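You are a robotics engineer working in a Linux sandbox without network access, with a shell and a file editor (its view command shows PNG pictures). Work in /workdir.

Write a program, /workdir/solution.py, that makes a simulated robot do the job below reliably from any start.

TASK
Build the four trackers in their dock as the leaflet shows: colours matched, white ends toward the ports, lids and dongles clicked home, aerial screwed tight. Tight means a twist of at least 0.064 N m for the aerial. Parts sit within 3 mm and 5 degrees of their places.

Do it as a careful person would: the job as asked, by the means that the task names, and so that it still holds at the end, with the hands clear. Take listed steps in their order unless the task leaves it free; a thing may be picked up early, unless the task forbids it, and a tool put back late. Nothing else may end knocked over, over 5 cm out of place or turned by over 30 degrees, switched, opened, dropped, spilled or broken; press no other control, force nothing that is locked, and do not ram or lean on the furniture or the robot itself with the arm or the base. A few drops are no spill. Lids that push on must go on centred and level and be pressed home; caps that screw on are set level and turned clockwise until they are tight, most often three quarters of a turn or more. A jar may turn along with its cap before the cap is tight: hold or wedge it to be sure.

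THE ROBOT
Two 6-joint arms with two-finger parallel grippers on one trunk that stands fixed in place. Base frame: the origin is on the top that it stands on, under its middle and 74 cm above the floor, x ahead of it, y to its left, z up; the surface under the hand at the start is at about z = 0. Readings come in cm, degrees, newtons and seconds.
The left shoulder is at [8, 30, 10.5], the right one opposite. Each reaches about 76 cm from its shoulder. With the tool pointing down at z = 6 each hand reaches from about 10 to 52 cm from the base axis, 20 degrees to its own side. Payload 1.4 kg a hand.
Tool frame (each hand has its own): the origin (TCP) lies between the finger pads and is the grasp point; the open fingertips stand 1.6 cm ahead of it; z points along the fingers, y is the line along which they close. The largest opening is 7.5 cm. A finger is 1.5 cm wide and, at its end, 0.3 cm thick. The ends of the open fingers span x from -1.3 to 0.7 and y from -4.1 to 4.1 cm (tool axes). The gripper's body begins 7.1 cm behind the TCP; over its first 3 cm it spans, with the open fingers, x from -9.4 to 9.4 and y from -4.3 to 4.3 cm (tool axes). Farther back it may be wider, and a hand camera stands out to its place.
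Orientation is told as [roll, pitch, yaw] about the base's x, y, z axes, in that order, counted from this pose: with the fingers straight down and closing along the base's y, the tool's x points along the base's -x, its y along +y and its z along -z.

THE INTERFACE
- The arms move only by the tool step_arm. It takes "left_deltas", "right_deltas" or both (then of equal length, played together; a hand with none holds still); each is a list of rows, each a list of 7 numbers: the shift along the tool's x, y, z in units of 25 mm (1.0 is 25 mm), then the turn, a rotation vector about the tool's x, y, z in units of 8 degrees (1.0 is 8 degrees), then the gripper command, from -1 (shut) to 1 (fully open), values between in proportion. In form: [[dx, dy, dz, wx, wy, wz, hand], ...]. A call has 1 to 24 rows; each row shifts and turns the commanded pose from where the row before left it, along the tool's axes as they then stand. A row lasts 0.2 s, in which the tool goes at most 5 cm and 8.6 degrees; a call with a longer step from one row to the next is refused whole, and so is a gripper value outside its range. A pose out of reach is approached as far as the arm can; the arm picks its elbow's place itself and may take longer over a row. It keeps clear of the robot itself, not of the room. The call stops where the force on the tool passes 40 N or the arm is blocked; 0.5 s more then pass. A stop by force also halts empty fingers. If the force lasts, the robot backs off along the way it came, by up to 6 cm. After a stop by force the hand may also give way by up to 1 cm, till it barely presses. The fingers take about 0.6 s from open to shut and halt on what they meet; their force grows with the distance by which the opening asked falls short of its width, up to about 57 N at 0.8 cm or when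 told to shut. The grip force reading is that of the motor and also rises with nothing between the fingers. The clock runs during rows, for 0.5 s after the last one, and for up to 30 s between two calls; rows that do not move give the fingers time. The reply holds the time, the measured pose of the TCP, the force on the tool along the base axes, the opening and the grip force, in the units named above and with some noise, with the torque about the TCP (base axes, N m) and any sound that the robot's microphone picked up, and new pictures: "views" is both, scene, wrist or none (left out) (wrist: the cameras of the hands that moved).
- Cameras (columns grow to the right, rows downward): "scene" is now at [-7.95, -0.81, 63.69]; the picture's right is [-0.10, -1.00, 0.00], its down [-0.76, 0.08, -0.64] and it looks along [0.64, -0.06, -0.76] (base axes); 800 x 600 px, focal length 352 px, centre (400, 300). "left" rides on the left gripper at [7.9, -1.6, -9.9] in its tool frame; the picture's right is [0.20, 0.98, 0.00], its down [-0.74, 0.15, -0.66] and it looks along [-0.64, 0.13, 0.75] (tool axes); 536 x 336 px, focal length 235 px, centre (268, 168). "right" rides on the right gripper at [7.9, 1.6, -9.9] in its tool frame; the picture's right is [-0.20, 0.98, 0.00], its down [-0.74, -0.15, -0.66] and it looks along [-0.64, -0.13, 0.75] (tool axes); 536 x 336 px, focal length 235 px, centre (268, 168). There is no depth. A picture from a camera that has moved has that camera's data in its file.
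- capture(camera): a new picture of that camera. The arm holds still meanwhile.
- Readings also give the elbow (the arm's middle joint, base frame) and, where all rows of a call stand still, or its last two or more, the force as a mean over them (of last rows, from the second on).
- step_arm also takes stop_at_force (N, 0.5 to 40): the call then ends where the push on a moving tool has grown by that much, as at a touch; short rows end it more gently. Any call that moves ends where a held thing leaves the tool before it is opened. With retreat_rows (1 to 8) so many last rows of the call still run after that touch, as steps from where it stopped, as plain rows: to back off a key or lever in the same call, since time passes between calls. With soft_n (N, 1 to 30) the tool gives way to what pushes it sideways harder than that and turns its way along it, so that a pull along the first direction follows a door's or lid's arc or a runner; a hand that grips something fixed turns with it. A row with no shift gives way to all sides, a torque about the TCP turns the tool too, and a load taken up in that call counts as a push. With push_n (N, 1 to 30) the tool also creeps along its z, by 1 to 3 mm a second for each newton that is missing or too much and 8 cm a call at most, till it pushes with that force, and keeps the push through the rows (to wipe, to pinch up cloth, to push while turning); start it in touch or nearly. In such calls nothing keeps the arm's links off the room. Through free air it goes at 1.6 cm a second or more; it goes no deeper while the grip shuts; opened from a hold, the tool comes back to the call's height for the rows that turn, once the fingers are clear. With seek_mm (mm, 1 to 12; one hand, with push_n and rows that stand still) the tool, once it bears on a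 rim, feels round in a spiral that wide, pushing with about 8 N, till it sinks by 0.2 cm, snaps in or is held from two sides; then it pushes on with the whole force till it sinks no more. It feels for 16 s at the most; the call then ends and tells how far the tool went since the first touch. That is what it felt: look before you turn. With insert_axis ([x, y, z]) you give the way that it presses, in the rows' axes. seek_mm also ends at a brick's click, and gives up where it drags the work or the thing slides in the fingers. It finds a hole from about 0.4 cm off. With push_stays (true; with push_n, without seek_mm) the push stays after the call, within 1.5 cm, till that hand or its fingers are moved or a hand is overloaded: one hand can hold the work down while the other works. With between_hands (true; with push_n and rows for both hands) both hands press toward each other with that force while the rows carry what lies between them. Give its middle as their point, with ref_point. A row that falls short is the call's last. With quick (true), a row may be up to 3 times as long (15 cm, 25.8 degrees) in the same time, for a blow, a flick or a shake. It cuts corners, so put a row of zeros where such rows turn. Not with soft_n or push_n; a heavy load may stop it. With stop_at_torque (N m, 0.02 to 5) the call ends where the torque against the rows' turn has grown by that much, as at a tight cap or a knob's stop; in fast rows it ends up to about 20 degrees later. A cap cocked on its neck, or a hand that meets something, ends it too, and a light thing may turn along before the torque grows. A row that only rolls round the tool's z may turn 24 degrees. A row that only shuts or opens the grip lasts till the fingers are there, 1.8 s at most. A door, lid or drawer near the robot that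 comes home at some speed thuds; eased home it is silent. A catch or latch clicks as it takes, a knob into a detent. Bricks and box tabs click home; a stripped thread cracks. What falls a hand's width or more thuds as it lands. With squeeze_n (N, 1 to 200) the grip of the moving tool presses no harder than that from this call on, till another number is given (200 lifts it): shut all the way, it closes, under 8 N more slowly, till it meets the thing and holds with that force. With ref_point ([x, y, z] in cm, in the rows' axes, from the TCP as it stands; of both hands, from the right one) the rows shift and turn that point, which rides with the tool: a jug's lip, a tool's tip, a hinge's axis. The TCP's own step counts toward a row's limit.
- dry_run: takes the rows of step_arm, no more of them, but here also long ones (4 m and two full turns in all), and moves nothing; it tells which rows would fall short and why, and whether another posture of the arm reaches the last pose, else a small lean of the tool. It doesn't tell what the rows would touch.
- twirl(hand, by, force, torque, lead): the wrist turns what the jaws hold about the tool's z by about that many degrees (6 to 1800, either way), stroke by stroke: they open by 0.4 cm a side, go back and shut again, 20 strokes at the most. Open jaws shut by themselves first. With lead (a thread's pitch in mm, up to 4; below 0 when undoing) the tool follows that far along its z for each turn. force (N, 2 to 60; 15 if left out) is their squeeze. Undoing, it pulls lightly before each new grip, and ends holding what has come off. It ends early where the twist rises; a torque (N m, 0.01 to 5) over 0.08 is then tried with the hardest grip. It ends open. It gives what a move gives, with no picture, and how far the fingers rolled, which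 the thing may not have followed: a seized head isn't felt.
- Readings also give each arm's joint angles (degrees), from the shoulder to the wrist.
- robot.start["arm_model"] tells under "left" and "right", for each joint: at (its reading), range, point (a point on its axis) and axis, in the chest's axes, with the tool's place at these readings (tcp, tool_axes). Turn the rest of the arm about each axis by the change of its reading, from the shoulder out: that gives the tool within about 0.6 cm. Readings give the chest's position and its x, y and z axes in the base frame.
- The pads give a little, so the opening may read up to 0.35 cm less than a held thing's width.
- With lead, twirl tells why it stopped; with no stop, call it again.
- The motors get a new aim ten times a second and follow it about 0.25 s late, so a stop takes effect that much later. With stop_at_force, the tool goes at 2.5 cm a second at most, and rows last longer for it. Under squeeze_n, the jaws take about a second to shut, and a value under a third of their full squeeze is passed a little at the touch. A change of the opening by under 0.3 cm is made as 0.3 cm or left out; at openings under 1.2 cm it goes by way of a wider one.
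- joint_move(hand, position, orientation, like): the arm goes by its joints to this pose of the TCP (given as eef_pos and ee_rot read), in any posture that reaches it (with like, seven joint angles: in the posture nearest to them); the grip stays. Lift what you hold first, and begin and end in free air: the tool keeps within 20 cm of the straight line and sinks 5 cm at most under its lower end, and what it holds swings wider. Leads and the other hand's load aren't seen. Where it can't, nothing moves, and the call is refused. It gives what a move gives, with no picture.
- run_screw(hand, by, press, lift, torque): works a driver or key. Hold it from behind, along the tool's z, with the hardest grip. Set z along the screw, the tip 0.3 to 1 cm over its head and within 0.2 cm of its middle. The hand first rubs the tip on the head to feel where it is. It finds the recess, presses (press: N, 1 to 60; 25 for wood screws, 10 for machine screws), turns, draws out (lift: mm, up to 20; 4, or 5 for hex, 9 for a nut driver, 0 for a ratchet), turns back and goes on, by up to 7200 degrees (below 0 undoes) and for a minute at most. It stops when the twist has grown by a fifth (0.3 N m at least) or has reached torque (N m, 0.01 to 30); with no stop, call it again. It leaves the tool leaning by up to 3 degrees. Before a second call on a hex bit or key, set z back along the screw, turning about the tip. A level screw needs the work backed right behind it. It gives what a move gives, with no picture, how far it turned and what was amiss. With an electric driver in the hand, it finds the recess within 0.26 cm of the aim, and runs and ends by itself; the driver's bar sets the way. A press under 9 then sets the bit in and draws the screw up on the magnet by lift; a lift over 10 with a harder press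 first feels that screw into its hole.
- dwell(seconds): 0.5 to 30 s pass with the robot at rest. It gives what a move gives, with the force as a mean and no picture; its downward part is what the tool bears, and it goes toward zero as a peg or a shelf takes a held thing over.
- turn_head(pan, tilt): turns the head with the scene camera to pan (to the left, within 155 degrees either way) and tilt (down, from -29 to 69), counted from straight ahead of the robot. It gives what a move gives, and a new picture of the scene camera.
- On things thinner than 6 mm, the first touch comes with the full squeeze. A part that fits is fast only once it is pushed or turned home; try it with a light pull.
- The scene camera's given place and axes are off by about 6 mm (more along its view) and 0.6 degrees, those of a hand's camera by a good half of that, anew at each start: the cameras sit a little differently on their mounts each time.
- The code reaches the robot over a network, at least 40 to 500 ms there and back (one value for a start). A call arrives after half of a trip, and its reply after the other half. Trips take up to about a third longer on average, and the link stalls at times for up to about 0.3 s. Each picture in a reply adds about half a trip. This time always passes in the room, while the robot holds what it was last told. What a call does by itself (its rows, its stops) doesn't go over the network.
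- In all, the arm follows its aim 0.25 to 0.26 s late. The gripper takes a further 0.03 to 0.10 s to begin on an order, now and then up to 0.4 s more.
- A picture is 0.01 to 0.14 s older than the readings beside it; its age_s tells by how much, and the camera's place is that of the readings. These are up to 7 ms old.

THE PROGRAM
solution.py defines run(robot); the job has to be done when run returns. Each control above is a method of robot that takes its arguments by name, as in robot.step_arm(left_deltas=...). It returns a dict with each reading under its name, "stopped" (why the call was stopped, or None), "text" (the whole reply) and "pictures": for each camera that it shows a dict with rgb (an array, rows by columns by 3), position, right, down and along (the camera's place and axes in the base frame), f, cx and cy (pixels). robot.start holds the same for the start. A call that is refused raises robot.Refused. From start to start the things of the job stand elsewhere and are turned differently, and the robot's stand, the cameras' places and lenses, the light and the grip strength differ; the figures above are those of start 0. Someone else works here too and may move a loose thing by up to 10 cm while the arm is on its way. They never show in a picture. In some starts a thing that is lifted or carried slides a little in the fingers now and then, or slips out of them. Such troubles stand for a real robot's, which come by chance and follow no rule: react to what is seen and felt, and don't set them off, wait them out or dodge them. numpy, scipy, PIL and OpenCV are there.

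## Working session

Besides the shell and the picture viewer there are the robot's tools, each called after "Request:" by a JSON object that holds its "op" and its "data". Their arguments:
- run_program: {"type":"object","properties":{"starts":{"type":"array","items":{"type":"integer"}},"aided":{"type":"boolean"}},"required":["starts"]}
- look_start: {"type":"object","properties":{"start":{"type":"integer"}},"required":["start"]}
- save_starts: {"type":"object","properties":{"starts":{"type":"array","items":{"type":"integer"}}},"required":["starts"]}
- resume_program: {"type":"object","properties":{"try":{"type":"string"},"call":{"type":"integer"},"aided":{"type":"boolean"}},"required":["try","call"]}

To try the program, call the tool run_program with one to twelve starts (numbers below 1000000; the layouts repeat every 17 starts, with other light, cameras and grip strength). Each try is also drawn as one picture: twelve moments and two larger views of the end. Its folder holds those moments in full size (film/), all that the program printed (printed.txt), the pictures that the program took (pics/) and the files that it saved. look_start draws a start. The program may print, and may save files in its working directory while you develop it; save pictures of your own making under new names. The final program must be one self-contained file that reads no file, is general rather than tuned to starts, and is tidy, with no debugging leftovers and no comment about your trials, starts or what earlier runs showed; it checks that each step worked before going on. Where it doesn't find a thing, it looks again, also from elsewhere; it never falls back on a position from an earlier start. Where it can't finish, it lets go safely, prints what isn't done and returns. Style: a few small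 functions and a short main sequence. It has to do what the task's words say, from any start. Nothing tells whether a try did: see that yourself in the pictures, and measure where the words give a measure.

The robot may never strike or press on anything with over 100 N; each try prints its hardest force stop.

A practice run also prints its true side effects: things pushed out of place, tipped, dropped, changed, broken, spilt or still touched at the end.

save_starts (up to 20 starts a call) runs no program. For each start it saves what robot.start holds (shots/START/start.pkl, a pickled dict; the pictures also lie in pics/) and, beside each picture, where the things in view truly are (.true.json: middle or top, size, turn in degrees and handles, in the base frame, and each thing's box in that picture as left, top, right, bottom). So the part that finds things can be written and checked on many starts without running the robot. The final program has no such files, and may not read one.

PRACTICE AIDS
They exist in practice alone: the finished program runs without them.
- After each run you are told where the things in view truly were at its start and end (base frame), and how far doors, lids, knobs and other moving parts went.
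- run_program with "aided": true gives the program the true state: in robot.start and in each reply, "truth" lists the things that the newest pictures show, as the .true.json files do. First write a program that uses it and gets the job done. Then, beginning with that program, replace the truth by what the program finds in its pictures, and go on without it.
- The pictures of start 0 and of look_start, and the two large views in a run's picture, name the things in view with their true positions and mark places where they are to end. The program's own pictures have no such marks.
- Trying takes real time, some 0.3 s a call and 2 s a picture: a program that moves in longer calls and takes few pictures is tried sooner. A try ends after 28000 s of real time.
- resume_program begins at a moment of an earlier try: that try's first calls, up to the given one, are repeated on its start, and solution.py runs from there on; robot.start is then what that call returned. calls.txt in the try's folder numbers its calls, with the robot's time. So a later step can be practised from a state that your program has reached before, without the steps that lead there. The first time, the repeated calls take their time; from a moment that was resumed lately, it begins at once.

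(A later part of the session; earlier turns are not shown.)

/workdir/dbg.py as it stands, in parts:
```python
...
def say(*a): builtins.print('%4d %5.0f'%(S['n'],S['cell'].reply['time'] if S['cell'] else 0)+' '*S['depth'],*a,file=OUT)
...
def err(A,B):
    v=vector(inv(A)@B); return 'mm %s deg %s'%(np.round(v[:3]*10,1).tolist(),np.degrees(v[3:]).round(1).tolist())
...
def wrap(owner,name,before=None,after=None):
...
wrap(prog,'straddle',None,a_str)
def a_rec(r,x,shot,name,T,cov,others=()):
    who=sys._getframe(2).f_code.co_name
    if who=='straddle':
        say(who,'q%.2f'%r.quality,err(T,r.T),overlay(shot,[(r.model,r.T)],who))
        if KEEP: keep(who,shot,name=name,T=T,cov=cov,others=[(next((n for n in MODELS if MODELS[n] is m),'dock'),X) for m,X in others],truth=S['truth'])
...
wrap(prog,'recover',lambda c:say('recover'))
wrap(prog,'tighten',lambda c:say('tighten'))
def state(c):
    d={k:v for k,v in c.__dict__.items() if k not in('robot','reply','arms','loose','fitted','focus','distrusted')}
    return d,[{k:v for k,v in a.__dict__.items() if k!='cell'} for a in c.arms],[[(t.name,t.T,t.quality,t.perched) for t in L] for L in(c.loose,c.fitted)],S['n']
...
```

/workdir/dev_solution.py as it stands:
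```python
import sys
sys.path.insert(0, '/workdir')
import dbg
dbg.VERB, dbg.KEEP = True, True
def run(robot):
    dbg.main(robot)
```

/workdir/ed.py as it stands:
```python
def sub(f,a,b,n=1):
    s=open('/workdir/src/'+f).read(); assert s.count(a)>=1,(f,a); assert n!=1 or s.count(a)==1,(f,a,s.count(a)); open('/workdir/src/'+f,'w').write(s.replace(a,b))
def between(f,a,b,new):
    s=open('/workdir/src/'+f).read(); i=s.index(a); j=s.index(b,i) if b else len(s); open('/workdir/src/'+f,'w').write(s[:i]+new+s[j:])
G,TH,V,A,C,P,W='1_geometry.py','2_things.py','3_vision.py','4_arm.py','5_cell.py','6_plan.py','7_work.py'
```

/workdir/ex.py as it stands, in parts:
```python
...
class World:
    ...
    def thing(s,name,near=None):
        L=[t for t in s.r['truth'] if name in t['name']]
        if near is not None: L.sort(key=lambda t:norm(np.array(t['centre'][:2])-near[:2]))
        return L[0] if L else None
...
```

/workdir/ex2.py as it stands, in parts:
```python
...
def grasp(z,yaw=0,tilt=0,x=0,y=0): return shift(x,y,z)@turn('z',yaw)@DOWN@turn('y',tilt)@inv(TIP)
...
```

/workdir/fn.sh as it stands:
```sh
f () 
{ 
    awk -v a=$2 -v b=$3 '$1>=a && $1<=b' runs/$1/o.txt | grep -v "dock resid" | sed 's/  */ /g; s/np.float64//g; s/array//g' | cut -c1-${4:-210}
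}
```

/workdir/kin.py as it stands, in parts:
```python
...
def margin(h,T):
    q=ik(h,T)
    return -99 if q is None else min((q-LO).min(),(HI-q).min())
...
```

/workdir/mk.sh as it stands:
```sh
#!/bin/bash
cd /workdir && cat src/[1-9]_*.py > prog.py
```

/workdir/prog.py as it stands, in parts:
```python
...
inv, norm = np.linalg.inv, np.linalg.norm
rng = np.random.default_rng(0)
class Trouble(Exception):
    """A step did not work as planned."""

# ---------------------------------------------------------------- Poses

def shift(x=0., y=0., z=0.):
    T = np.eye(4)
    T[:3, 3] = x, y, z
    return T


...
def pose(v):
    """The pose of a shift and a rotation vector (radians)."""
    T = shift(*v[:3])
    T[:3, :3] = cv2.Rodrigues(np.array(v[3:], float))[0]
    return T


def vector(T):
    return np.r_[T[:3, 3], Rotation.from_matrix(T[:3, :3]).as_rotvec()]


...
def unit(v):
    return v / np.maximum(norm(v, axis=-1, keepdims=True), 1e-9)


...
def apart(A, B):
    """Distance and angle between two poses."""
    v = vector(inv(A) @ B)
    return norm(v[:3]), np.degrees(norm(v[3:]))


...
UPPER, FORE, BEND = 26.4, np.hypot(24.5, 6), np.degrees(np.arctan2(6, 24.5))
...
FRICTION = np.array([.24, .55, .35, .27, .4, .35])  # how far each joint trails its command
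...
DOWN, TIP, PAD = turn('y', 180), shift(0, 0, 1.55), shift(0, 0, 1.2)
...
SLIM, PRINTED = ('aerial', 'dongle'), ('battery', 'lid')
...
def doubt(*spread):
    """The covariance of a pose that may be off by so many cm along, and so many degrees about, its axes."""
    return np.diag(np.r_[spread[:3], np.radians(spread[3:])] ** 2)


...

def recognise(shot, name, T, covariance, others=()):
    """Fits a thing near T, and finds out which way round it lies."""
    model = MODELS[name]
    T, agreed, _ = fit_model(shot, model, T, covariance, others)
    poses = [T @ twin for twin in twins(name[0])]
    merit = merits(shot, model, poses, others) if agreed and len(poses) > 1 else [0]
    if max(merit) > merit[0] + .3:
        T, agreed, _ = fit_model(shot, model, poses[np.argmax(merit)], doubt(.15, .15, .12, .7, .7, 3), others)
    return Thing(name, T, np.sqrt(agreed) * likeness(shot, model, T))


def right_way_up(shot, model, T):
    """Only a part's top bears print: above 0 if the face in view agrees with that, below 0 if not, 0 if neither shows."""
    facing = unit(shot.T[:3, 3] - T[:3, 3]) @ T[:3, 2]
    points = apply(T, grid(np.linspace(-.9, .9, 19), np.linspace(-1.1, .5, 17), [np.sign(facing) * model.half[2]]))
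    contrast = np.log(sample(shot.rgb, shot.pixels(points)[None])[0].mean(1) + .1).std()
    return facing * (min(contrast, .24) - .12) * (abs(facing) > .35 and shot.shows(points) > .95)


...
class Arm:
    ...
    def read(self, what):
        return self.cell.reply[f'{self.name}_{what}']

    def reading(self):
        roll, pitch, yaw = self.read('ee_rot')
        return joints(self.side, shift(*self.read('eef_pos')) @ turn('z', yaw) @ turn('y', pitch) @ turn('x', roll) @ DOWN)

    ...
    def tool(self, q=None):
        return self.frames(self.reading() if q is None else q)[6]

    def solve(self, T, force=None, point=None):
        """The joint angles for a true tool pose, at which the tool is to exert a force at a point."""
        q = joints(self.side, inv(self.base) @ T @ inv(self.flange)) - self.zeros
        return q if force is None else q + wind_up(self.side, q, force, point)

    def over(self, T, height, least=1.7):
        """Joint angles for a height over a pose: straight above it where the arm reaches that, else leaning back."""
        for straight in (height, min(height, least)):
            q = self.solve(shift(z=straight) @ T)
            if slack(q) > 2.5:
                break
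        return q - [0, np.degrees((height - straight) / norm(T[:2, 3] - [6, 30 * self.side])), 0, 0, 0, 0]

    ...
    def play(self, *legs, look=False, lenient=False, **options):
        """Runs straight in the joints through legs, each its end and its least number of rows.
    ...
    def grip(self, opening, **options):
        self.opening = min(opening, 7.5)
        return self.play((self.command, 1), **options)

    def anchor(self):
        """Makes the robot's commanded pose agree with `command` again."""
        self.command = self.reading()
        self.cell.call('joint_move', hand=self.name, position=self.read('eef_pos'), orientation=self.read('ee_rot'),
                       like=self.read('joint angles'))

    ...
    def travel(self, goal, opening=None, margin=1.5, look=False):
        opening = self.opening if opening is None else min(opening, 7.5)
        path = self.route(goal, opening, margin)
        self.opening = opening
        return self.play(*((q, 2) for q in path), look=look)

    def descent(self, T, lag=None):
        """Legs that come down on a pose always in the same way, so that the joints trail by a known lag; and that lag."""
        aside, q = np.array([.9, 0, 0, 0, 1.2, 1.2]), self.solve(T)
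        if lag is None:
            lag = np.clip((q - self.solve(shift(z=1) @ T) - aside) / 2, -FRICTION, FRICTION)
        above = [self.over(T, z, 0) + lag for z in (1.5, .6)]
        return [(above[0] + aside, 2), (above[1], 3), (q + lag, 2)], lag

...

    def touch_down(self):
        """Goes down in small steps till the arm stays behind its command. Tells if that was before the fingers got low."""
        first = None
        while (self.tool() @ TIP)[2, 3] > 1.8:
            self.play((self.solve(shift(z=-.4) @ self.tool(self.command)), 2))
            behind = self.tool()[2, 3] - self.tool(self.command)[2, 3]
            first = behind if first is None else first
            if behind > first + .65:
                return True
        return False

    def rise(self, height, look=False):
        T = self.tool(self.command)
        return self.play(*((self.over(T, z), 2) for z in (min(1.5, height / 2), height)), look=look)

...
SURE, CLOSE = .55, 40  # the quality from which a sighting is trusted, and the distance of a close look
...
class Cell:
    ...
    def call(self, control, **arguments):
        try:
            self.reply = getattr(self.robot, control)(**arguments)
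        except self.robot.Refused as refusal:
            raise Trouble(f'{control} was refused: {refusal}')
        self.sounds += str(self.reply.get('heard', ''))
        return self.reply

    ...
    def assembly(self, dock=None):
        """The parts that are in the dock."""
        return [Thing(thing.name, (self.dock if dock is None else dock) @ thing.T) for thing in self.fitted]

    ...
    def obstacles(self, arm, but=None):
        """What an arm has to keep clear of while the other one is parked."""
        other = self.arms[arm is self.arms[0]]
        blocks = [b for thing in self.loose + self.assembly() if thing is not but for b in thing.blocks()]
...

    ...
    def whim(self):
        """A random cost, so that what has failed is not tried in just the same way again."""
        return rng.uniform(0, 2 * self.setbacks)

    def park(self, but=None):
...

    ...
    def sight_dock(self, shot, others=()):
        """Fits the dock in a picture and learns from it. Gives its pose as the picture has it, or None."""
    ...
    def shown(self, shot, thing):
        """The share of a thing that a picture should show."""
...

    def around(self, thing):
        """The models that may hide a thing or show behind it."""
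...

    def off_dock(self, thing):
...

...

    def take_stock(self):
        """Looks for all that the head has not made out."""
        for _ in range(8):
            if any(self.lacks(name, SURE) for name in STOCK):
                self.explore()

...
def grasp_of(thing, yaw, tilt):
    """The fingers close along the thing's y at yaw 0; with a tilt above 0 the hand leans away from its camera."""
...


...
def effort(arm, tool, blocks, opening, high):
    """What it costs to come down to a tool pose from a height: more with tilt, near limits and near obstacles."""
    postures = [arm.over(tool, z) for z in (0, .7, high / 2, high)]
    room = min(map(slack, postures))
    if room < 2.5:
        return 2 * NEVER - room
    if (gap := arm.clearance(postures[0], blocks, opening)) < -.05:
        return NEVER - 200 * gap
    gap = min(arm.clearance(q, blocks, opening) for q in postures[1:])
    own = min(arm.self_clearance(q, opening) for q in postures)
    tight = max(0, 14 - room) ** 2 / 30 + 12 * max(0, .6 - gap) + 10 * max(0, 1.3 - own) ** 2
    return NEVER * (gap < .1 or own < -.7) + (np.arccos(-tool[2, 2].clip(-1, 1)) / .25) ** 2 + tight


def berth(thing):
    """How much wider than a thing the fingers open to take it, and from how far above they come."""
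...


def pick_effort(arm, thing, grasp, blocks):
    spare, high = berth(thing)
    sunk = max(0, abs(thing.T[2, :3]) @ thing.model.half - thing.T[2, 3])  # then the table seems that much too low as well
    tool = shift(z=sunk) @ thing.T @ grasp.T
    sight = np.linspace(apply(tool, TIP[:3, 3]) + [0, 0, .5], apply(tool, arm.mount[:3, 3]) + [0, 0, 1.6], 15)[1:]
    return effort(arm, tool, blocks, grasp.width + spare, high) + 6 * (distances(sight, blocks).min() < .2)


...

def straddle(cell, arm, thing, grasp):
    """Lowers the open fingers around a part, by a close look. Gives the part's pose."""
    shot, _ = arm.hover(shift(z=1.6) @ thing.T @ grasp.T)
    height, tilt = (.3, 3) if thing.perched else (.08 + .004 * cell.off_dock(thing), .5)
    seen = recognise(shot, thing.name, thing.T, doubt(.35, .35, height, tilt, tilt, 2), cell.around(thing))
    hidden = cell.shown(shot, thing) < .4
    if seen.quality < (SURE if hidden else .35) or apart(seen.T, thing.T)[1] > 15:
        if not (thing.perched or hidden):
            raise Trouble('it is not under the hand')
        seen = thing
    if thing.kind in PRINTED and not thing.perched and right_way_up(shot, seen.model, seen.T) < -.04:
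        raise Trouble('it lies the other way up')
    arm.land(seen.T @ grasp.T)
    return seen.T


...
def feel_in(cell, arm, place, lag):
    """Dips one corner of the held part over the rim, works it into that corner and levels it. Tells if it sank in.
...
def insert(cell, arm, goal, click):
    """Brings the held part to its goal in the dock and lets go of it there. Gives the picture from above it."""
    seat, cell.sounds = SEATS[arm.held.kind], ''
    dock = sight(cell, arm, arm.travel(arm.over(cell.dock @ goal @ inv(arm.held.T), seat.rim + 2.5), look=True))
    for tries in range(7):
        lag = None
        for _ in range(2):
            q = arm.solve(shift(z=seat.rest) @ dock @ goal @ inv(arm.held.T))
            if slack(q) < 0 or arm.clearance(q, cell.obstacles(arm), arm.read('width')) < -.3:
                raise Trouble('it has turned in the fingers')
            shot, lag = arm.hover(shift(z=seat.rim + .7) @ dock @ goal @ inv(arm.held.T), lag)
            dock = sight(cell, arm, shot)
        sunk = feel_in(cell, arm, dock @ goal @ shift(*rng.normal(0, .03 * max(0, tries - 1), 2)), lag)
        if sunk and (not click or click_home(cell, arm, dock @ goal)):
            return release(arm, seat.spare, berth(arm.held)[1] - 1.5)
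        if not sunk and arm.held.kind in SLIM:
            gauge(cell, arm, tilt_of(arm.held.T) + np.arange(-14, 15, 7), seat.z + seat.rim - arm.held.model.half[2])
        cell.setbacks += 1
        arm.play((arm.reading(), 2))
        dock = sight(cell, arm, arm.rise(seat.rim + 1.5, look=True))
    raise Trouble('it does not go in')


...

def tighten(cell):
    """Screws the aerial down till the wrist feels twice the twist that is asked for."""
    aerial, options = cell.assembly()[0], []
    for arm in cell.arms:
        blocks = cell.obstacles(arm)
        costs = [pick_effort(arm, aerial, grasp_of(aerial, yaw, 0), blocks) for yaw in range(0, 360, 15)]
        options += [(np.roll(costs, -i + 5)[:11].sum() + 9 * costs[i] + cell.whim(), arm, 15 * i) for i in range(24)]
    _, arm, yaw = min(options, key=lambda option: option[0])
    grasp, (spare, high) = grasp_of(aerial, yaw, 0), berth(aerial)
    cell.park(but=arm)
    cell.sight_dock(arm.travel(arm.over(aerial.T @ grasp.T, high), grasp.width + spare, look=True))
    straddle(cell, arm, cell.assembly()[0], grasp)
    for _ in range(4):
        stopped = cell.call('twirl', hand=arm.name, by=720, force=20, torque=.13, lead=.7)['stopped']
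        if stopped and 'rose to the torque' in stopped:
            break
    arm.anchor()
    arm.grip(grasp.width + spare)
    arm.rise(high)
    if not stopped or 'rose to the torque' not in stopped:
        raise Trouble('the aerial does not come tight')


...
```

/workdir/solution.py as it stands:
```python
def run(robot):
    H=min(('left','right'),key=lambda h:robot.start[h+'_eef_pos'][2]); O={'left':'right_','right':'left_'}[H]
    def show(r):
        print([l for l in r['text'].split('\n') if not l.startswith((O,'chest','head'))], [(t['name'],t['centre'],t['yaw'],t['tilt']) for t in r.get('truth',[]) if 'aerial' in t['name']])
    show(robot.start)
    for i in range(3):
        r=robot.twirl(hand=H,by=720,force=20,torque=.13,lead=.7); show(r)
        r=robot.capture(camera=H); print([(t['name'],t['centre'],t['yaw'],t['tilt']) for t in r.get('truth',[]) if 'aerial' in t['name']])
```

```bash
cd /workdir; cp -r src src_055; cat > e.py <<'E'
from ed import *
sub(V,'''def recognise(shot, name, T, covariance, others=()):
    """Fits a thing near T, and finds out which way round it lies."""''','''def recognise(shot, name, T, covariance, others=(), margin=.3):
    """Fits a thing near T, and turns it round if that explains the picture better by a margin."""''')
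sub(V,'merit[0] + .3:','merit[0] + margin:')
between(A,'    def descent(self','    def touch_down','''    def descent(self, T, lag=None, straight=.6):
        """Legs that come down on a pose always in the same way, so that the joints trail by a known lag; and that lag."""
        aside, q = np.array([.9, 0, 0, 0, 1.2, 1.2]), self.solve(T)
        if lag is None:
            lag = np.clip((q - self.solve(shift(z=1) @ T) - aside) / 2, -FRICTION, FRICTION)
        above = [self.over(T, z, 0) + lag for z in (straight + .9, straight)]
        return [(above[0] + aside, 2), (above[1], 3), (q + lag, int(2 + 2 * straight) - 1)], lag

    def hover(self, T, lag=None):
        """Comes down to a pose in free air; gives the picture from there and a better lag."""
        legs, lag = self.descent(T, lag)
        return self.play(*legs, look=True), lag + .6 * (self.solve(T) - self.reading())

    def land(self, T, lag=None):
        """Comes down to a pose and makes up for what it falls short. Tells if no finger was held up on the way."""
        self.play(*self.descent(T, lag, 1.4)[0])
        for tries in range(6):
            miss, twist = (T @ TIP - self.tool() @ TIP)[:3, 3], np.degrees(abs(vector(inv(T) @ self.tool())[3:]))
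            if (abs(miss[2]) < .12 and norm(miss) < .3) or twist.max() > 1.5 or tries == 5:
                return miss[2] > -.5 and twist[0] < 1.5
            self.play((self.solve(shift(*.8 * miss) @ self.tool(self.command)), 1))

''')
sub(A,'(q + lag, int(2 + 2 * straight) - 1)','(q + lag, 2 + int(straight))')
sub(P,'''    tight = max(0, 14 - room) ** 2 / 30 + 12 * max(0, .6 - gap) + 10 * max(0, 1.3 - own) ** 2
''','''    stretched = max(0, 22 + BEND - postures[0][2]) / 2.5
    tight = stretched + max(0, 14 - room) ** 2 / 30 + 12 * max(0, .6 - gap) + 10 * max(0, 1.3 - own) ** 2
''')
sub(P,'def pick_effort(arm, thing, grasp, blocks):','def pick_effort(arm, thing, grasp, blocks, wider=0.):')
sub(P,'grasp.width + spare, high) + 6','grasp.width + spare + wider, high) + 6')
between(W,'def straddle','def take','''def look_closely(cell, shot, thing):
    """A part as a picture from right over it shows it."""
    height, tilt = (.3, 3) if thing.perched else (.08 + .004 * cell.off_dock(thing), .5)
    seen = recognise(shot, thing.name, thing.T, doubt(.35, .35, height, tilt, tilt, 2), cell.around(thing), margin=1.2)
    hidden = cell.shown(shot, thing) < .4
    if seen.quality < (SURE if hidden else .27) or apart(seen.T, thing.T)[1] > 15:
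        if not (thing.perched or hidden):
            raise Trouble('it is not under the hand')
        seen = thing
    if thing.kind in PRINTED and not thing.perched and right_way_up(shot, seen.model, seen.T) < -.04:
        raise Trouble('it lies the other way up')
    return seen.T


def straddle(cell, arm, thing, grasp):
    """Lowers the fingers around a part, as widely open as there is room for. Gives the part's pose."""
    blocks = cell.obstacles(arm, but=thing)
    wider = min((1.2, .6, 0), key=lambda wider: pick_effort(arm, thing, grasp, blocks, wider) - wider)
    arm.opening, T = min(grasp.width + berth(thing)[0] + wider, 7.5), thing.T
    for _ in range(3):
        shot, lag = arm.hover(shift(z=1.6) @ T @ grasp.T)
        T = look_closely(cell, shot, thing)
        if arm.land(T @ grasp.T, lag):
            break
    return T


''')
sub(W,'''        sunk = feel_in(cell, arm, dock @ goal @ shift(*rng.normal(0, .03 * max(0, tries - 1), 2)), lag)
''','''        aside = along * unit(arm.tool()[:3, 0] * [1, 1, 0]) + rng.normal(0, .015 * tries, 3) * [1, 1, 0]
        sunk = feel_in(cell, arm, shift(*aside) @ dock @ goal, lag)
''')
sub(W,'''    for tries in range(7):
        lag = None''','''    for tries, along in enumerate((0, 0, .15, -.15, .28, -.28, 0)):  # along the line of sight, a picture tells least
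        lag = None''')
between(W,'def tighten','# ------','''def twirl(cell):
    """Takes the aerial in a fresh, square grip and turns it on. Gives the robot's reply."""
    aerial, options = cell.assembly()[0], []
    for arm in cell.arms:
        blocks = cell.obstacles(arm)
        costs = [pick_effort(arm, aerial, grasp_of(aerial, yaw, 0), blocks) for yaw in range(0, 360, 15)]
        options += [(np.roll(costs, -i + 5)[:11].sum() + 9 * costs[i] + cell.whim(), arm, 15 * i) for i in range(24)]
    _, arm, yaw = min(options, key=lambda option: option[0])
    grasp, (spare, high) = grasp_of(aerial, yaw, 0), berth(aerial)
    cell.park(but=arm)
    cell.sight_dock(arm.travel(arm.over(aerial.T @ grasp.T, high), grasp.width + spare, look=True))
    straddle(cell, arm, cell.assembly()[0], grasp)
    reply = cell.call('twirl', hand=arm.name, by=600, force=20, torque=.13, lead=.7)
    arm.anchor()
    arm.grip(grasp.width + spare)
    arm.rise(high)
    return reply


def tighten(cell):
    """Screws the aerial down till it stands twice the twist that is asked for in three grips running.

    One would not do: in a crooked grip the twist rises too.
    """
    firm = 0
    for _ in range(12):
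        reply = twirl(cell)
        firm = 1 + firm * (reply['fingers rolled'] < 25) if 'rose to the torque' in str(reply['stopped']) else 0
        if firm == 3:
            return
    raise Trouble('the aerial does not come tight')


''')
E
python3 e.py; ./mk.sh; python3 - <<'E'
s=open('/workdir/dbg.py').read()
s=s.replace("def a_rec(r,x,shot,name,T,cov,others=()):\n    who=sys._getframe(2).f_code.co_name\n    if who=='straddle':","def a_rec(r,x,shot,name,T,cov,others=(),margin=0):\n    who=sys._getframe(2).f_code.co_name.replace('look_closely','straddle')\n    if who=='straddle':")
s=s.replace("wrap(prog,'tighten',lambda c:say('tighten'))","""wrap(prog,'tighten',lambda c:say('tighten'))
wrap(Arm,'land',lambda a,*k:S['n'],lambda r,x,a,T,lag=None:say('land',r,S['n']-x-1,'open %.1f'%a.opening,err(T,a.tool())))
wrap(Arm,'anchor',lambda a:say('anchor: tool off command',err(a.tool(a.command),a.tool()),'lean %.1f'%np.degrees(np.arccos(-a.tool()[2,2]))))""")
open('/workdir/dbg.py','w').write(s)
E
cp dev_solution.py solution.py; python3 -c "import prog"; sed -n '/^def stand_up/,/^# ---/p' prog.py | grep -n land
```

```text
11:        arm.land(shift(*.6 * out) @ poses[0])
```

Request:
{"op": "run_program", "data": {"starts": [238,239,240,241,242,245], "aided": true}}

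```text
start 238: the program ran to its end; ended at 1239 s after 419 calls; force stops 0; side effects: none; picture: runs/057_start238/film.png
truly, at the start (base frame, cm): charging dock middle [28.6, -16.1, 1.8], turned -172.0 degrees; red tracker shell middle [44.8, 1.7, 1.0], turned -11.0 degrees; battery middle [20.7, 28.2, 0.8], turned 116.0 degrees; yellow tracker shell middle [36.3, 0.0, 1.0], turned -15.0 degrees; battery middle [32.7, 11.1, 0.8], turned -128.0 degrees; green tracker shell middle [30.3, 28.0, 1.0], turned -135.0 degrees; battery middle [39.0, 25.7, 0.8], turned -97.0 degrees; blue tracker shell middle [39.7, 35.3, 1.0], turned 149.0 degrees; battery middle [16.1, 8.8, 0.8], turned 122.0 degrees; tracker lid middle [25.8, -30.3, 0.7], turned -66.0 degrees; red dongle middle [35.5, -36.2, 0.6], turned 174.0 degrees; yellow dongle middle [43.5, -29.7, 0.6], turned -172.0 degrees; tracker lid middle [60.3, -38.8, 0.7], turned 59.0 degrees; green dongle middle [52.0, -36.7, 0.6], turned -174.0 degrees; tracker lid middle [49.0, -54.0, 0.7], turned 9.0 degrees; blue dongle middle [49.4, -45.0, 0.6], turned 43.0 degrees
truly, at the end (base frame, cm): charging dock middle [28.6, -16.2, 1.8], turned -172.0 degrees; red tracker shell middle [38.6, -12.5, 3.0], turned -172.0 degrees; battery middle [38.6, -12.2, 3.8], turned -172.0 degrees; yellow tracker shell middle [31.7, -13.5, 3.0], turned -172.0 degrees; battery middle [24.9, -14.4, 3.8], turned -172.0 degrees; green tracker shell middle [24.9, -14.5, 3.0], turned -172.0 degrees; battery middle [31.6, -13.3, 3.8], turned -172.0 degrees; blue tracker shell middle [17.9, -15.5, 3.0], turned -172.0 degrees; red dongle middle [39.6, -19.0, 3.8], turned -171.0 degrees; yellow dongle middle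 [32.7, -20.0, 3.8], turned -172.0 degrees; dongle holder middle [35.4, -48.7, 0.9], turned -91.0 degrees
calls 419 fitted 17 real 677s

start 239: the program ran to its end; ended at 1160 s after 421 calls; force stops 0; side effects: none; picture: runs/057_start239/film.png
truly, at the start (base frame, cm): charging dock middle [22.2, -8.9, 1.8], turned 170.0 degrees; red tracker shell middle [54.4, 41.6, 1.0], turned -157.0 degrees; battery middle [34.2, 36.0, 0.8], turned -62.0 degrees; yellow tracker shell middle [19.8, 27.1, 1.0], turned -114.0 degrees; battery middle [20.9, 18.6, 0.8], turned -157.0 degrees; green tracker shell middle [12.2, 6.7, 1.0], turned 64.0 degrees; battery middle [26.2, 11.5, 0.8], turned 133.0 degrees; blue tracker shell middle [35.7, 5.6, 1.0], turned -55.0 degrees; battery middle [33.9, 27.1, 0.8], turned -3.0 degrees; tracker lid middle [44.8, -6.9, 0.7], turned 114.0 degrees; red dongle middle [45.7, -22.6, 0.6], turned 63.0 degrees; tracker lid middle [22.7, -29.9, 0.7], turned 110.0 degrees; yellow dongle middle [49.7, -34.8, 0.6], turned -80.0 degrees; tracker lid middle [43.4, -15.4, 0.7], turned -45.0 degrees; green dongle middle [47.4, -29.6, 0.6], turned -100.0 degrees; tracker lid middle [60.2, -29.1, 0.7], turned 122.0 degrees
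truly, at the end (base frame, cm): charging dock middle [22.2, -9.0, 1.8], turned 170.0 degrees; red tracker shell middle [33.0, -8.7, 3.0], turned 170.0 degrees; yellow tracker shell middle [26.1, -7.4, 3.0], turned 170.0 degrees; green tracker shell middle [19.2, -6.3, 3.0], turned 170.0 degrees; blue tracker shell middle [12.3, -5.1, 3.0], turned 170.0 degrees; tracker lid middle [12.3, -5.1, 4.3], turned 170.0 degrees; tracker lid middle [26.1, -7.4, 4.3], turned 170.0 degrees; yellow dongle middle [24.9, -13.9, 3.8], turned -10.0 degrees; tracker lid middle [19.2, -6.3, 4.3], turned 170.0 degrees; green dongle middle [18.0, -12.7, 3.8], turned -10.0 degrees; tracker lid middle [33.0, -8.7, 4.3], turned 170.0 degrees; blue dongle middle [11.1, -11.5, 3.8], turned -10.0 degrees; aerial middle [21.5, -13.3, 6.9], turned 97.0 degrees
255 Trying again: it has slipped from the fingers.
calls 421 fitted 17 real 663s

start 240: the program ran to its end; ended at 1391 s after 501 calls; force stops 0; side effects: none; picture: runs/057_start240/film.png
truly, at the start (base frame, cm): charging dock middle [37.2, 30.4, 1.8], turned -93.0 degrees; red tracker shell middle [19.9, 33.7, 1.0], turned 80.0 degrees; battery middle [26.4, 44.8, 0.8], turned -172.0 degrees; yellow tracker shell middle [21.8, 68.1, 1.0], turned 107.0 degrees; battery middle [31.5, 53.3, 0.8], turned 86.0 degrees; green tracker shell middle [38.2, 52.1, 1.0], turned 4.0 degrees; battery middle [22.8, 57.6, 0.8], turned 124.0 degrees; blue tracker shell middle [19.4, 44.7, 1.0], turned 156.0 degrees; battery middle [56.0, 43.9, 0.8], turned -121.0 degrees; tracker lid middle [48.8, -21.8, 0.7], turned 78.0 degrees; red dongle middle [36.1, -6.8, 0.6], turned -50.0 degrees; tracker lid middle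 [31.8, 0.6, 0.7], turned -76.0 degrees; yellow dongle middle [6.2, 7.0, 0.6], turned 37.0 degrees; tracker lid middle [31.8, 9.3, 0.7], turned -152.0 degrees; green dongle middle [13.3, -3.3, 0.6], turned 101.0 degrees; tracker lid middle [40.0, 2.8, 0.7], turned 91.0 degrees
truly, at the end (base frame, cm): charging dock middle [37.2, 30.5, 1.8], turned -93.0 degrees; red tracker shell middle [35.5, 41.1, 3.0], turned -92.0 degrees; yellow tracker shell middle [35.2, 34.0, 3.0], turned -93.0 degrees; green tracker shell middle [34.9, 27.1, 3.0], turned -92.0 degrees; blue tracker shell middle [34.6, 20.1, 3.0], turned -93.0 degrees; tracker lid middle [35.5, 41.1, 4.3], turned -92.0 degrees; red dongle middle [42.1, 40.8, 3.8], turned -92.0 degrees; tracker lid middle [34.6, 20.1, 4.3], turned -93.0 degrees; yellow dongle middle [41.8, 33.8, 3.8], turned 88.0 degrees; tracker lid middle [34.9, 27.1, 4.3], turned 88.0 degrees; green dongle middle [41.5, 26.8, 3.8], turned 88.0 degrees; tracker lid middle [35.2, 34.0, 4.3], turned 88.0 degrees; blue dongle middle [41.1, 19.8, 3.8], turned -93.0 degrees; aerial middle [41.6, 30.3, 6.9], turned 169.0 degrees
451 Trying again: the fingers did not close on it.
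calls 501 fitted 17 real 770s

start 241: the program ran to its end; ended at 2074 s after 708 calls; force stops 0; side effects: none; picture: runs/057_start241/film.png
truly, at the start (base frame, cm): charging dock middle [23.0, -9.8, 1.8], turned 50.0 degrees; red tracker shell middle [19.8, 22.8, 1.0], turned -179.0 degrees; battery middle [-1.2, 8.6, 0.8], turned -134.0 degrees; battery middle [14.2, 4.3, 0.8], turned 57.0 degrees; green tracker shell middle [8.2, 14.8, 1.0], turned 12.0 degrees; battery middle [20.1, 7.8, 0.8], turned 153.0 degrees; blue tracker shell middle [-6.5, -16.7, 1.0], turned 81.0 degrees; battery middle [25.6, 12.3, 0.8], turned 162.0 degrees; tracker lid middle [57.1, -24.8, 0.7], turned 118.0 degrees; tracker lid middle [27.7, -30.3, 0.7], turned -43.0 degrees; yellow dongle middle [66.6, -32.4, 0.7], turned 144.0 degrees; tracker lid middle [47.9, -16.1, 0.7], turned -117.0 degrees; green dongle middle [38.7, -35.7, 0.6], turned 115.0 degrees; tracker lid middle [39.0, -12.9, 0.7], turned -65.0 degrees; blue dongle middle [47.1, -33.9, 0.6], turned -74.0 degrees; aerial middle [66.7, -36.6, 4.9], turned 70.0 degrees
truly, at the end (base frame, cm): charging dock middle [23.0, -9.8, 1.8], turned 50.0 degrees; red tracker shell middle [18.0, -19.2, 3.0], turned 50.0 degrees; yellow tracker shell middle [22.5, -13.8, 3.0], turned 50.0 degrees; green tracker shell middle [27.0, -8.4, 3.0], turned 50.0 degrees; blue tracker shell middle [20.5, 5.2, 2.1], turned 53.0 degrees; tracker lid middle [20.5, 5.2, 0.7], turned 54.0 degrees; red dongle middle [13.0, -15.0, 3.8], turned 49.0 degrees; tracker lid middle [27.0, -8.4, 4.3], turned 50.0 degrees; yellow dongle middle [17.4, -9.6, 3.8], turned -129.0 degrees; tracker lid middle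 [22.5, -13.8, 4.3], turned -130.0 degrees; green dongle middle [21.9, -4.2, 3.8], turned -131.0 degrees; tracker lid middle [18.0, -19.2, 4.3], turned -130.0 degrees; blue dongle middle [26.3, 1.2, 3.8], turned -131.0 degrees; aerial middle [19.7, -6.9, 6.9], turned 116.0 degrees; leaflet middle [52.4, 6.5, 13.3], turned -45.0 degrees
59 Trying again: it is not to be found.
424 Trying again: it is not under the hand.
493 Trying again: it is not to be seen in the fingers.
calls 708 fitted 17 real 1104s

start 242: the program ran to its end; ended at 1581 s after 578 calls; force stops 0; side effects: none; picture: runs/057_start242/film.png
truly, at the start (base frame, cm): charging dock middle [31.4, -15.8, 1.8], turned -86.0 degrees; red tracker shell middle [45.7, -11.1, 1.0], turned 82.0 degrees; battery middle [48.7, 25.9, 0.8], turned 35.0 degrees; yellow tracker shell middle [14.9, -3.0, 1.0], turned 108.0 degrees; battery middle [12.0, 17.0, 0.8], turned -39.0 degrees; green tracker shell middle [12.8, -13.1, 1.0], turned 34.0 degrees; battery middle [44.7, -2.4, 0.8], turned -36.0 degrees; blue tracker shell middle [46.1, 6.9, 1.0], turned -33.0 degrees; battery middle [30.0, 13.8, 0.8], turned -119.0 degrees; tracker lid middle [15.9, -22.8, 0.7], turned 65.0 degrees; red dongle middle [22.9, -52.0, 0.6], turned 24.0 degrees; tracker lid middle [27.2, -41.1, 0.7], turned 38.0 degrees; yellow dongle middle [28.6, -53.7, 0.6], turned 95.0 degrees; tracker lid middle [44.7, -32.7, 0.7], turned 80.0 degrees; green dongle middle [16.4, -30.4, 0.6], turned -165.0 degrees; tracker lid middle [45.2, -43.6, 0.7], turned -177.0 degrees
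truly, at the end (base frame, cm): charging dock middle [31.4, -15.8, 1.8], turned -86.0 degrees; red tracker shell middle [28.4, -5.5, 3.0], turned -86.0 degrees; battery middle [28.2, -5.5, 3.8], turned -85.0 degrees; yellow tracker shell middle [29.0, -12.4, 3.0], turned -86.0 degrees; battery middle [28.8, -12.4, 3.8], turned -86.0 degrees; green tracker shell middle [29.5, -19.4, 3.0], turned -85.0 degrees; battery middle [29.9, -26.5, 3.8], turned -86.0 degrees; blue tracker shell middle [30.1, -26.5, 3.0], turned -86.0 degrees; battery middle [29.3, -19.5, 3.8], turned -85.0 degrees; tracker lid middle [30.1, -26.5, 4.3], turned 95.0 degrees; red dongle middle [35.0, -5.0, 3.8], turned 95.0 degrees; tracker lid middle [29.0, -12.4, 4.3], turned 94.0 degrees; yellow dongle middle [35.6, -12.0, 3.8], turned 94.0 degrees; tracker lid middle [29.5, -19.4, 4.3], turned -86.0 degrees; tracker lid middle [28.4, -5.5, 4.3], turned 94.0 degrees; leaflet middle [61.4, -20.0, 13.3], turned -90.0 degrees
41 Trying again: it does not sit right.
405 Trying again: it has slipped from the fingers.
466 Trying again: it is not under the hand.
488 Trying again: it has slipped from the fingers.
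calls 578 fitted 17 real 846s

start 245: the program ran to its end; ended at 1415 s after 452 calls; force stops 0; side effects: none; picture: runs/057_start245/film.png
truly, at the start (base frame, cm): charging dock middle [31.2, -10.2, 1.8], turned 137.0 degrees; red tracker shell middle [-4.4, 11.1, 1.0], turned -16.0 degrees; battery middle [12.4, 4.6, 0.8], turned -175.0 degrees; yellow tracker shell middle [32.6, -30.1, 1.0], turned 62.0 degrees; battery middle [6.3, 11.8, 0.8], turned -157.0 degrees; green tracker shell middle [19.9, 18.1, 1.0], turned -126.0 degrees; battery middle [-1.5, -9.1, 0.8], turned -32.0 degrees; blue tracker shell middle [13.5, -19.3, 1.0], turned -139.0 degrees; battery middle [45.2, -5.5, 0.8], turned -73.0 degrees; tracker lid middle [48.6, -34.4, 0.7], turned -48.0 degrees; red dongle middle [47.2, -20.7, 0.6], turned -134.0 degrees; tracker lid middle [38.2, -46.1, 0.7], turned -114.0 degrees; yellow dongle middle [65.1, -25.3, 0.6], turned 102.0 degrees; tracker lid middle [31.5, 7.3, 0.7], turned -132.0 degrees; green dongle middle [28.9, -37.8, 0.6], turned -162.0 degrees; tracker lid middle [54.8, -17.8, 0.7], turned 43.0 degrees
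truly, at the end (base frame, cm): charging dock middle [31.2, -10.3, 1.8], turned 137.0 degrees; battery middle [25.3, -1.4, 3.8], turned 137.0 degrees; battery middle [35.5, -10.9, 3.8], turned 136.0 degrees; green tracker shell middle [30.2, -6.4, 3.0], turned 137.0 degrees; blue tracker shell middle [25.1, -1.5, 3.0], turned 137.0 degrees; tracker lid middle [25.1, -1.5, 4.3], turned -43.0 degrees; tracker lid middle [30.2, -6.4, 4.3], turned -43.0 degrees; blue dongle middle [20.5, -6.3, 3.8], turned -43.0 degrees; leaflet middle [51.7, 7.8, 13.3], turned -45.0 degrees
calls 452 fitted 17 real 747s
```

```bash
cd /workdir; . ./fn.sh; grep -n "=== install\|!! install\|FALLEN" runs/057_start241/o.txt | cut -c1-200; f 057_start241 395 500 220
```

```text
28:  30   120 === install ('aerial', None) 0.0 real 71s
72:  59   235 !! install it is not to be found
78:  67   261 FALLEN 4.7s ('aerial', None) merit 0.28 table [ 67.13 -35.99   5.7 ] up [0. 0. 1.] from [-0. -0.] true-est [-4.3, -6.1, -8.0] yaw 70/-79 tilt 0 im18 im19 im20
83:  73   282 === install ('aerial', None) 0.0 real 163s
131: 127   540 === install ('shell', 'red') -10.5 real 275s
147: 140   579 === install ('shell', 'yellow') -3.5 real 298s
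179: 174   688 === install ('shell', 'green') 3.5 real 361s
195: 192   730 === install ('shell', 'blue') 10.5 real 385s
211: 207   775 === install ('battery', None) -10.5 real 409s
227: 226   819 === install ('battery', None) -3.5 real 431s
243: 245   865 === install ('battery', None) 3.5 real 453s
259: 259   906 === install ('battery', None) 10.5 real 473s
283: 290   986 === install ('lid', None) -10.5 real 506s
301: 305  1027 === install ('lid', None) -3.5 real 529s
319: 322  1069 === install ('lid', None) 3.5 real 553s
337: 337  1108 === install ('lid', None) 10.5 real 575s
355: 353  1150 === install ('dongle', 'red') -10.5 real 598s
386: 401  1260 === install ('dongle', 'yellow') -3.5 real 657s
430: 424  1358 !! install it is not under the hand
436: 432  1385 FALLEN 4.8s ('dongle', 'yellow') merit 0.58 perched [ 67.2  -31.98   0.95] up [ 0.17 -0.98 -0.14] from [-0. -0.] true-est [-6.0, -4.2, -2.5] yaw 143/-36 tilt 93 im140 im141 im142
441: 438  1406 === install ('dongle', 'yellow') -3.5 real 737s
464: 493  1514 !! install it is not to be seen in the fingers
471: 504  1546 FALLEN 6.7s ('dongle', 'yellow') merit 0.33 perched [27.4   3.23  3.44] up [1. 0. 0.] from [ 5. -3.] true-est [-1.0, -2.3, 0.6] yaw -31/-70 tilt 90 im149 im150 im151
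476: 510  1572 === install ('dongle', 'yellow') -3.5 real 814s
556: 608  1822 === install ('dongle', 'green') 3.5 real 956s
596: 658  1946 === install ('dongle', 'blue') 10.5 real 1031s
 397 1254 > step_arm None ['heard: snap'] {'right': [1.1, -0.8, 13.8]}
 398 1256 click True 3 mm [-0.9, 0.8, -0.4] deg [-1.1, 1.8, -0.3]
 401 1260 INSPECT ('dongle', 'red') ok agreed 0.92 mm [0.3, 0.1, 0.3] deg [-1.6, 1.2, -0.4] TRUE off [-0.5, -0.7, -0.0] yaw -1 tilt 2 im122
 401 1260 === install ('dongle', 'yellow') -3.5 real 657s
 401 1260 plan 4.5s right ('dongle', 'yellow') [ 68. -32.1 0.7] q0.59 yaw 0 tilt -38 -38 cost 31.0 ASIDE SLANT mm [-0.4, -5.6, -4.2] deg [-15.3, -0.7, -22.4] [39.5 -9. ] up [ 0. 1. -0.]->[0. 1. 0.]
 403 1273 notice im123 gone [] new []
 403 1273 explore; lacks [('dongle', 'yellow')]
 404 1276 notice im124 gone [] new []
 404 1276 explored 4 bdon:0.87 rac:0.76 gdon:0.91 ydon:0.64
 404 1276 plan 3.9s right ('dongle', 'yellow') [ 67.8 -32. 0.6] q0.64 yaw 0 tilt -38 -38 cost 32.6 ASIDE SLANT mm [1.3, -3.7, -4.1] deg [-8.3, -1.1, -20.2] [19.5 6. ] up [ 0. 1. -0.]->[0. 1. 0.]
 405 1283 notice im125 gone [] new []
 405 1283 explore; lacks [('dongle', 'yellow')]
 406 1286 notice im126 gone [] new []
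 406 1286 explored 4 gdon:0.91 bdon:0.58 rac:0.35 ydon:0.32
 412 1304 survey 4 dock mm [2.4, 1.2, 0.0] deg [0.0, 0.0, 0.6] gdon:0.88 bdon:0.87 rac:0.35 ydon:0.34
 412 1304 explore; lacks [('rack', None), ('dongle', 'yellow')]
 413 1311 notice im127 gone [] new []
 413 1311 explored 4 bdon:0.88 gdon:0.77 rac:0.46 ydon:0.34
 413 1311 explore; lacks [('rack', None), ('dongle', 'yellow')]
 414 1313 notice im128 gone [(('dongle', 'yellow'), ([ 67., -32.]))] new []
 414 1313 explored 3 bdon:0.89 rac:0.75 gdon:0.77
 414 1313 explore; lacks [('dongle', 'yellow')]
 415 1316 notice im129 gone [] new []
 415 1316 explored 3 gdon:0.88 bdon:0.89 rac:0.75
 415 1316 explore; lacks [('dongle', 'yellow')]
 416 1321 notice im130 gone [] new []
 416 1321 explored 3 bdon:0.89 gdon:0.88 rac:0.75
 416 1321 explore; lacks [('dongle', 'yellow')]
 418 1332 notice im131 gone [] new []
 418 1332 explored 3 bdon:0.89 gdon:0.88 rac:0.75
 418 1332 explore; lacks [('dongle', 'yellow')]
 420 1342 notice im132 gone [] new []
 420 1342 explored 3 bdon:0.89 gdon:0.88 rac:0.75
 420 1342 explore; lacks [('dongle', 'yellow')]
 421 1346 notice im133 gone [] new []
 421 1346 explored 3 bdon:0.85 rac:0.82 gdon:0.88
 421 1346 explore; lacks [('dongle', 'yellow')]
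 422 1348 notice im134 gone [] new [(('dongle', 'yellow'), ([ 68., -32.]), (0.73))]
 422 1348 explored 4 rac:0.79 ydon:0.73 gdon:0.88 bdon:0.85
 422 1348 plan 4.9s right ('dongle', 'yellow') [ 67.7 -32.2 0.6] q0.73 yaw 0 tilt -38 -38 cost 29.7 ASIDE SLANT mm [1.6, -2.3, -4.1] deg [-5.9, -0.1, -9.2] [ 34.5 -12. ] up [ 0. 1. -0.]->[0. 1. 0.]
 423 1356 notice im135 gone [] new []
 424 1358 straddle q0.48 mm [-2.3, 5.2, 7.9] deg [0.0, -179.3, -0.3] im136
 424 1358 !! straddle it is not under the hand
 424 1358 !! take it is not under the hand
 424 1358 !! install it is not under the hand
 424 1358 PRINT Trying again: it is not under the hand.
 424 1358 recover
 432 1385 dock not seen im137
 432 1385 dock not seen im138
 432 1385 dock not seen im139
 432 1385 FALLEN 4.8s ('dongle', 'yellow') merit 0.58 perched [ 67.2 -31.98 0.95] up [ 0.17 -0.98 -0.14] from [-0. -0.] true-est [-6.0, -4.2, -2.5] yaw 143/-36 tilt 93 im140 im141 im142
 438 1406 survey 4 dock mm [2.4, 1.3, 0.0] deg [0.0, 0.0, 0.6] gdon:0.87 bdon:0.75 ydon:0.70 rac:0.59
 438 1406 === install ('dongle', 'yellow') -3.5 real 737s
 438 1406 plan 1.4s right ('dongle', 'yellow') [ 67.2 -32. 0.9] q0.70 yaw 180 tilt -38 -38 cost 21.0 ASIDE [24.5 9. ] up [ 0.2 -1. -0.1]->[ 0. -1. 0.]
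 439 1418 notice im143 gone [] new []
 440 1420 straddle q0.17 mm [0.4, -1.2, -1.0] deg [0.2, 0.1, -0.1] im144
 446 1428 land True 5 open 6.8 mm [-2.0, 0.7, -1.8] deg [-0.9, -1.6, 0.5]
 446 1428 straddle moved mm [0.0, -0.0, 0.0] deg [0.0, -0.0, -0.0] true-est [-6.0, -4.2, -2.5] yaw 143/-36 tilt 93 landed mm [-2.0, 0.7, -1.8] deg [-0.9, -1.6, 0.5]
 448 1431 took w 4.27 of 4.40 43.0
 448 1431 set down [24.5 9. 0.59]
 453 1443 plan 0.3s left ('dongle', 'yellow') [24.5 9. 0.6] q1.00 yaw 270 tilt 66 -16 cost 6.0 [-3.5 4.4] 
 455 1452 notice im145 gone [] new []
 456 1454 straddle q0.52 mm [0.0, -0.0, 1.1] deg [0.0, 1.5, -0.0] im146
 457 1457 land True 0 open 4.2 mm [-0.4, -0.5, 0.7] deg [0.1, 0.1, -0.1]
 457 1457 straddle moved mm [0.0, -0.0, 1.1] deg [0.0, 1.5, -0.0] true-est [0.4, -4.5, 0.0] yaw -156/26 tilt 90 landed mm [-0.4, -0.5, 0.7] deg [0.1, 0.1, -0.1]
 459 1460 took w 1.71 of 1.78 41.1
 461 1465 land True 0 open 0.0 mm [0.2, -1.8, -0.7] deg [0.4, -0.3, -0.0]
 470 1479 touch True 5
 471 1480 gauge 0.67 mm [0.2, 20.1, 15.9] deg [110.4, -0.3, -0.2] true-est in dock [-0.1, 1.5, 1.6] tilt 1/28 im147 held [0.73 0.02 3.09] tilt -44
 478 1492 land True 4 open 0.0 mm [-0.0, 0.3, 1.2] deg [0.1, -0.0, -0.0]
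 492 1512 touch True 9
 493 1514 gauge 0.00 LOW mm [0.0, 0.0, 0.0] deg [0.0, 0.0, -0.0] true-est in dock [0.6, -10.4, 4.7] tilt 35/27 im148 held [0.73 0.02 3.09] tilt -44
 493 1514 !! stand_up it is not to be seen in the fingers
 493 1514 !! install it is not to be seen in the fingers
 493 1514 PRINT Trying again: it is not to be seen in the fingers.
 493 1514 recover
 494 1515 set down [22. 6. 2.2]
```

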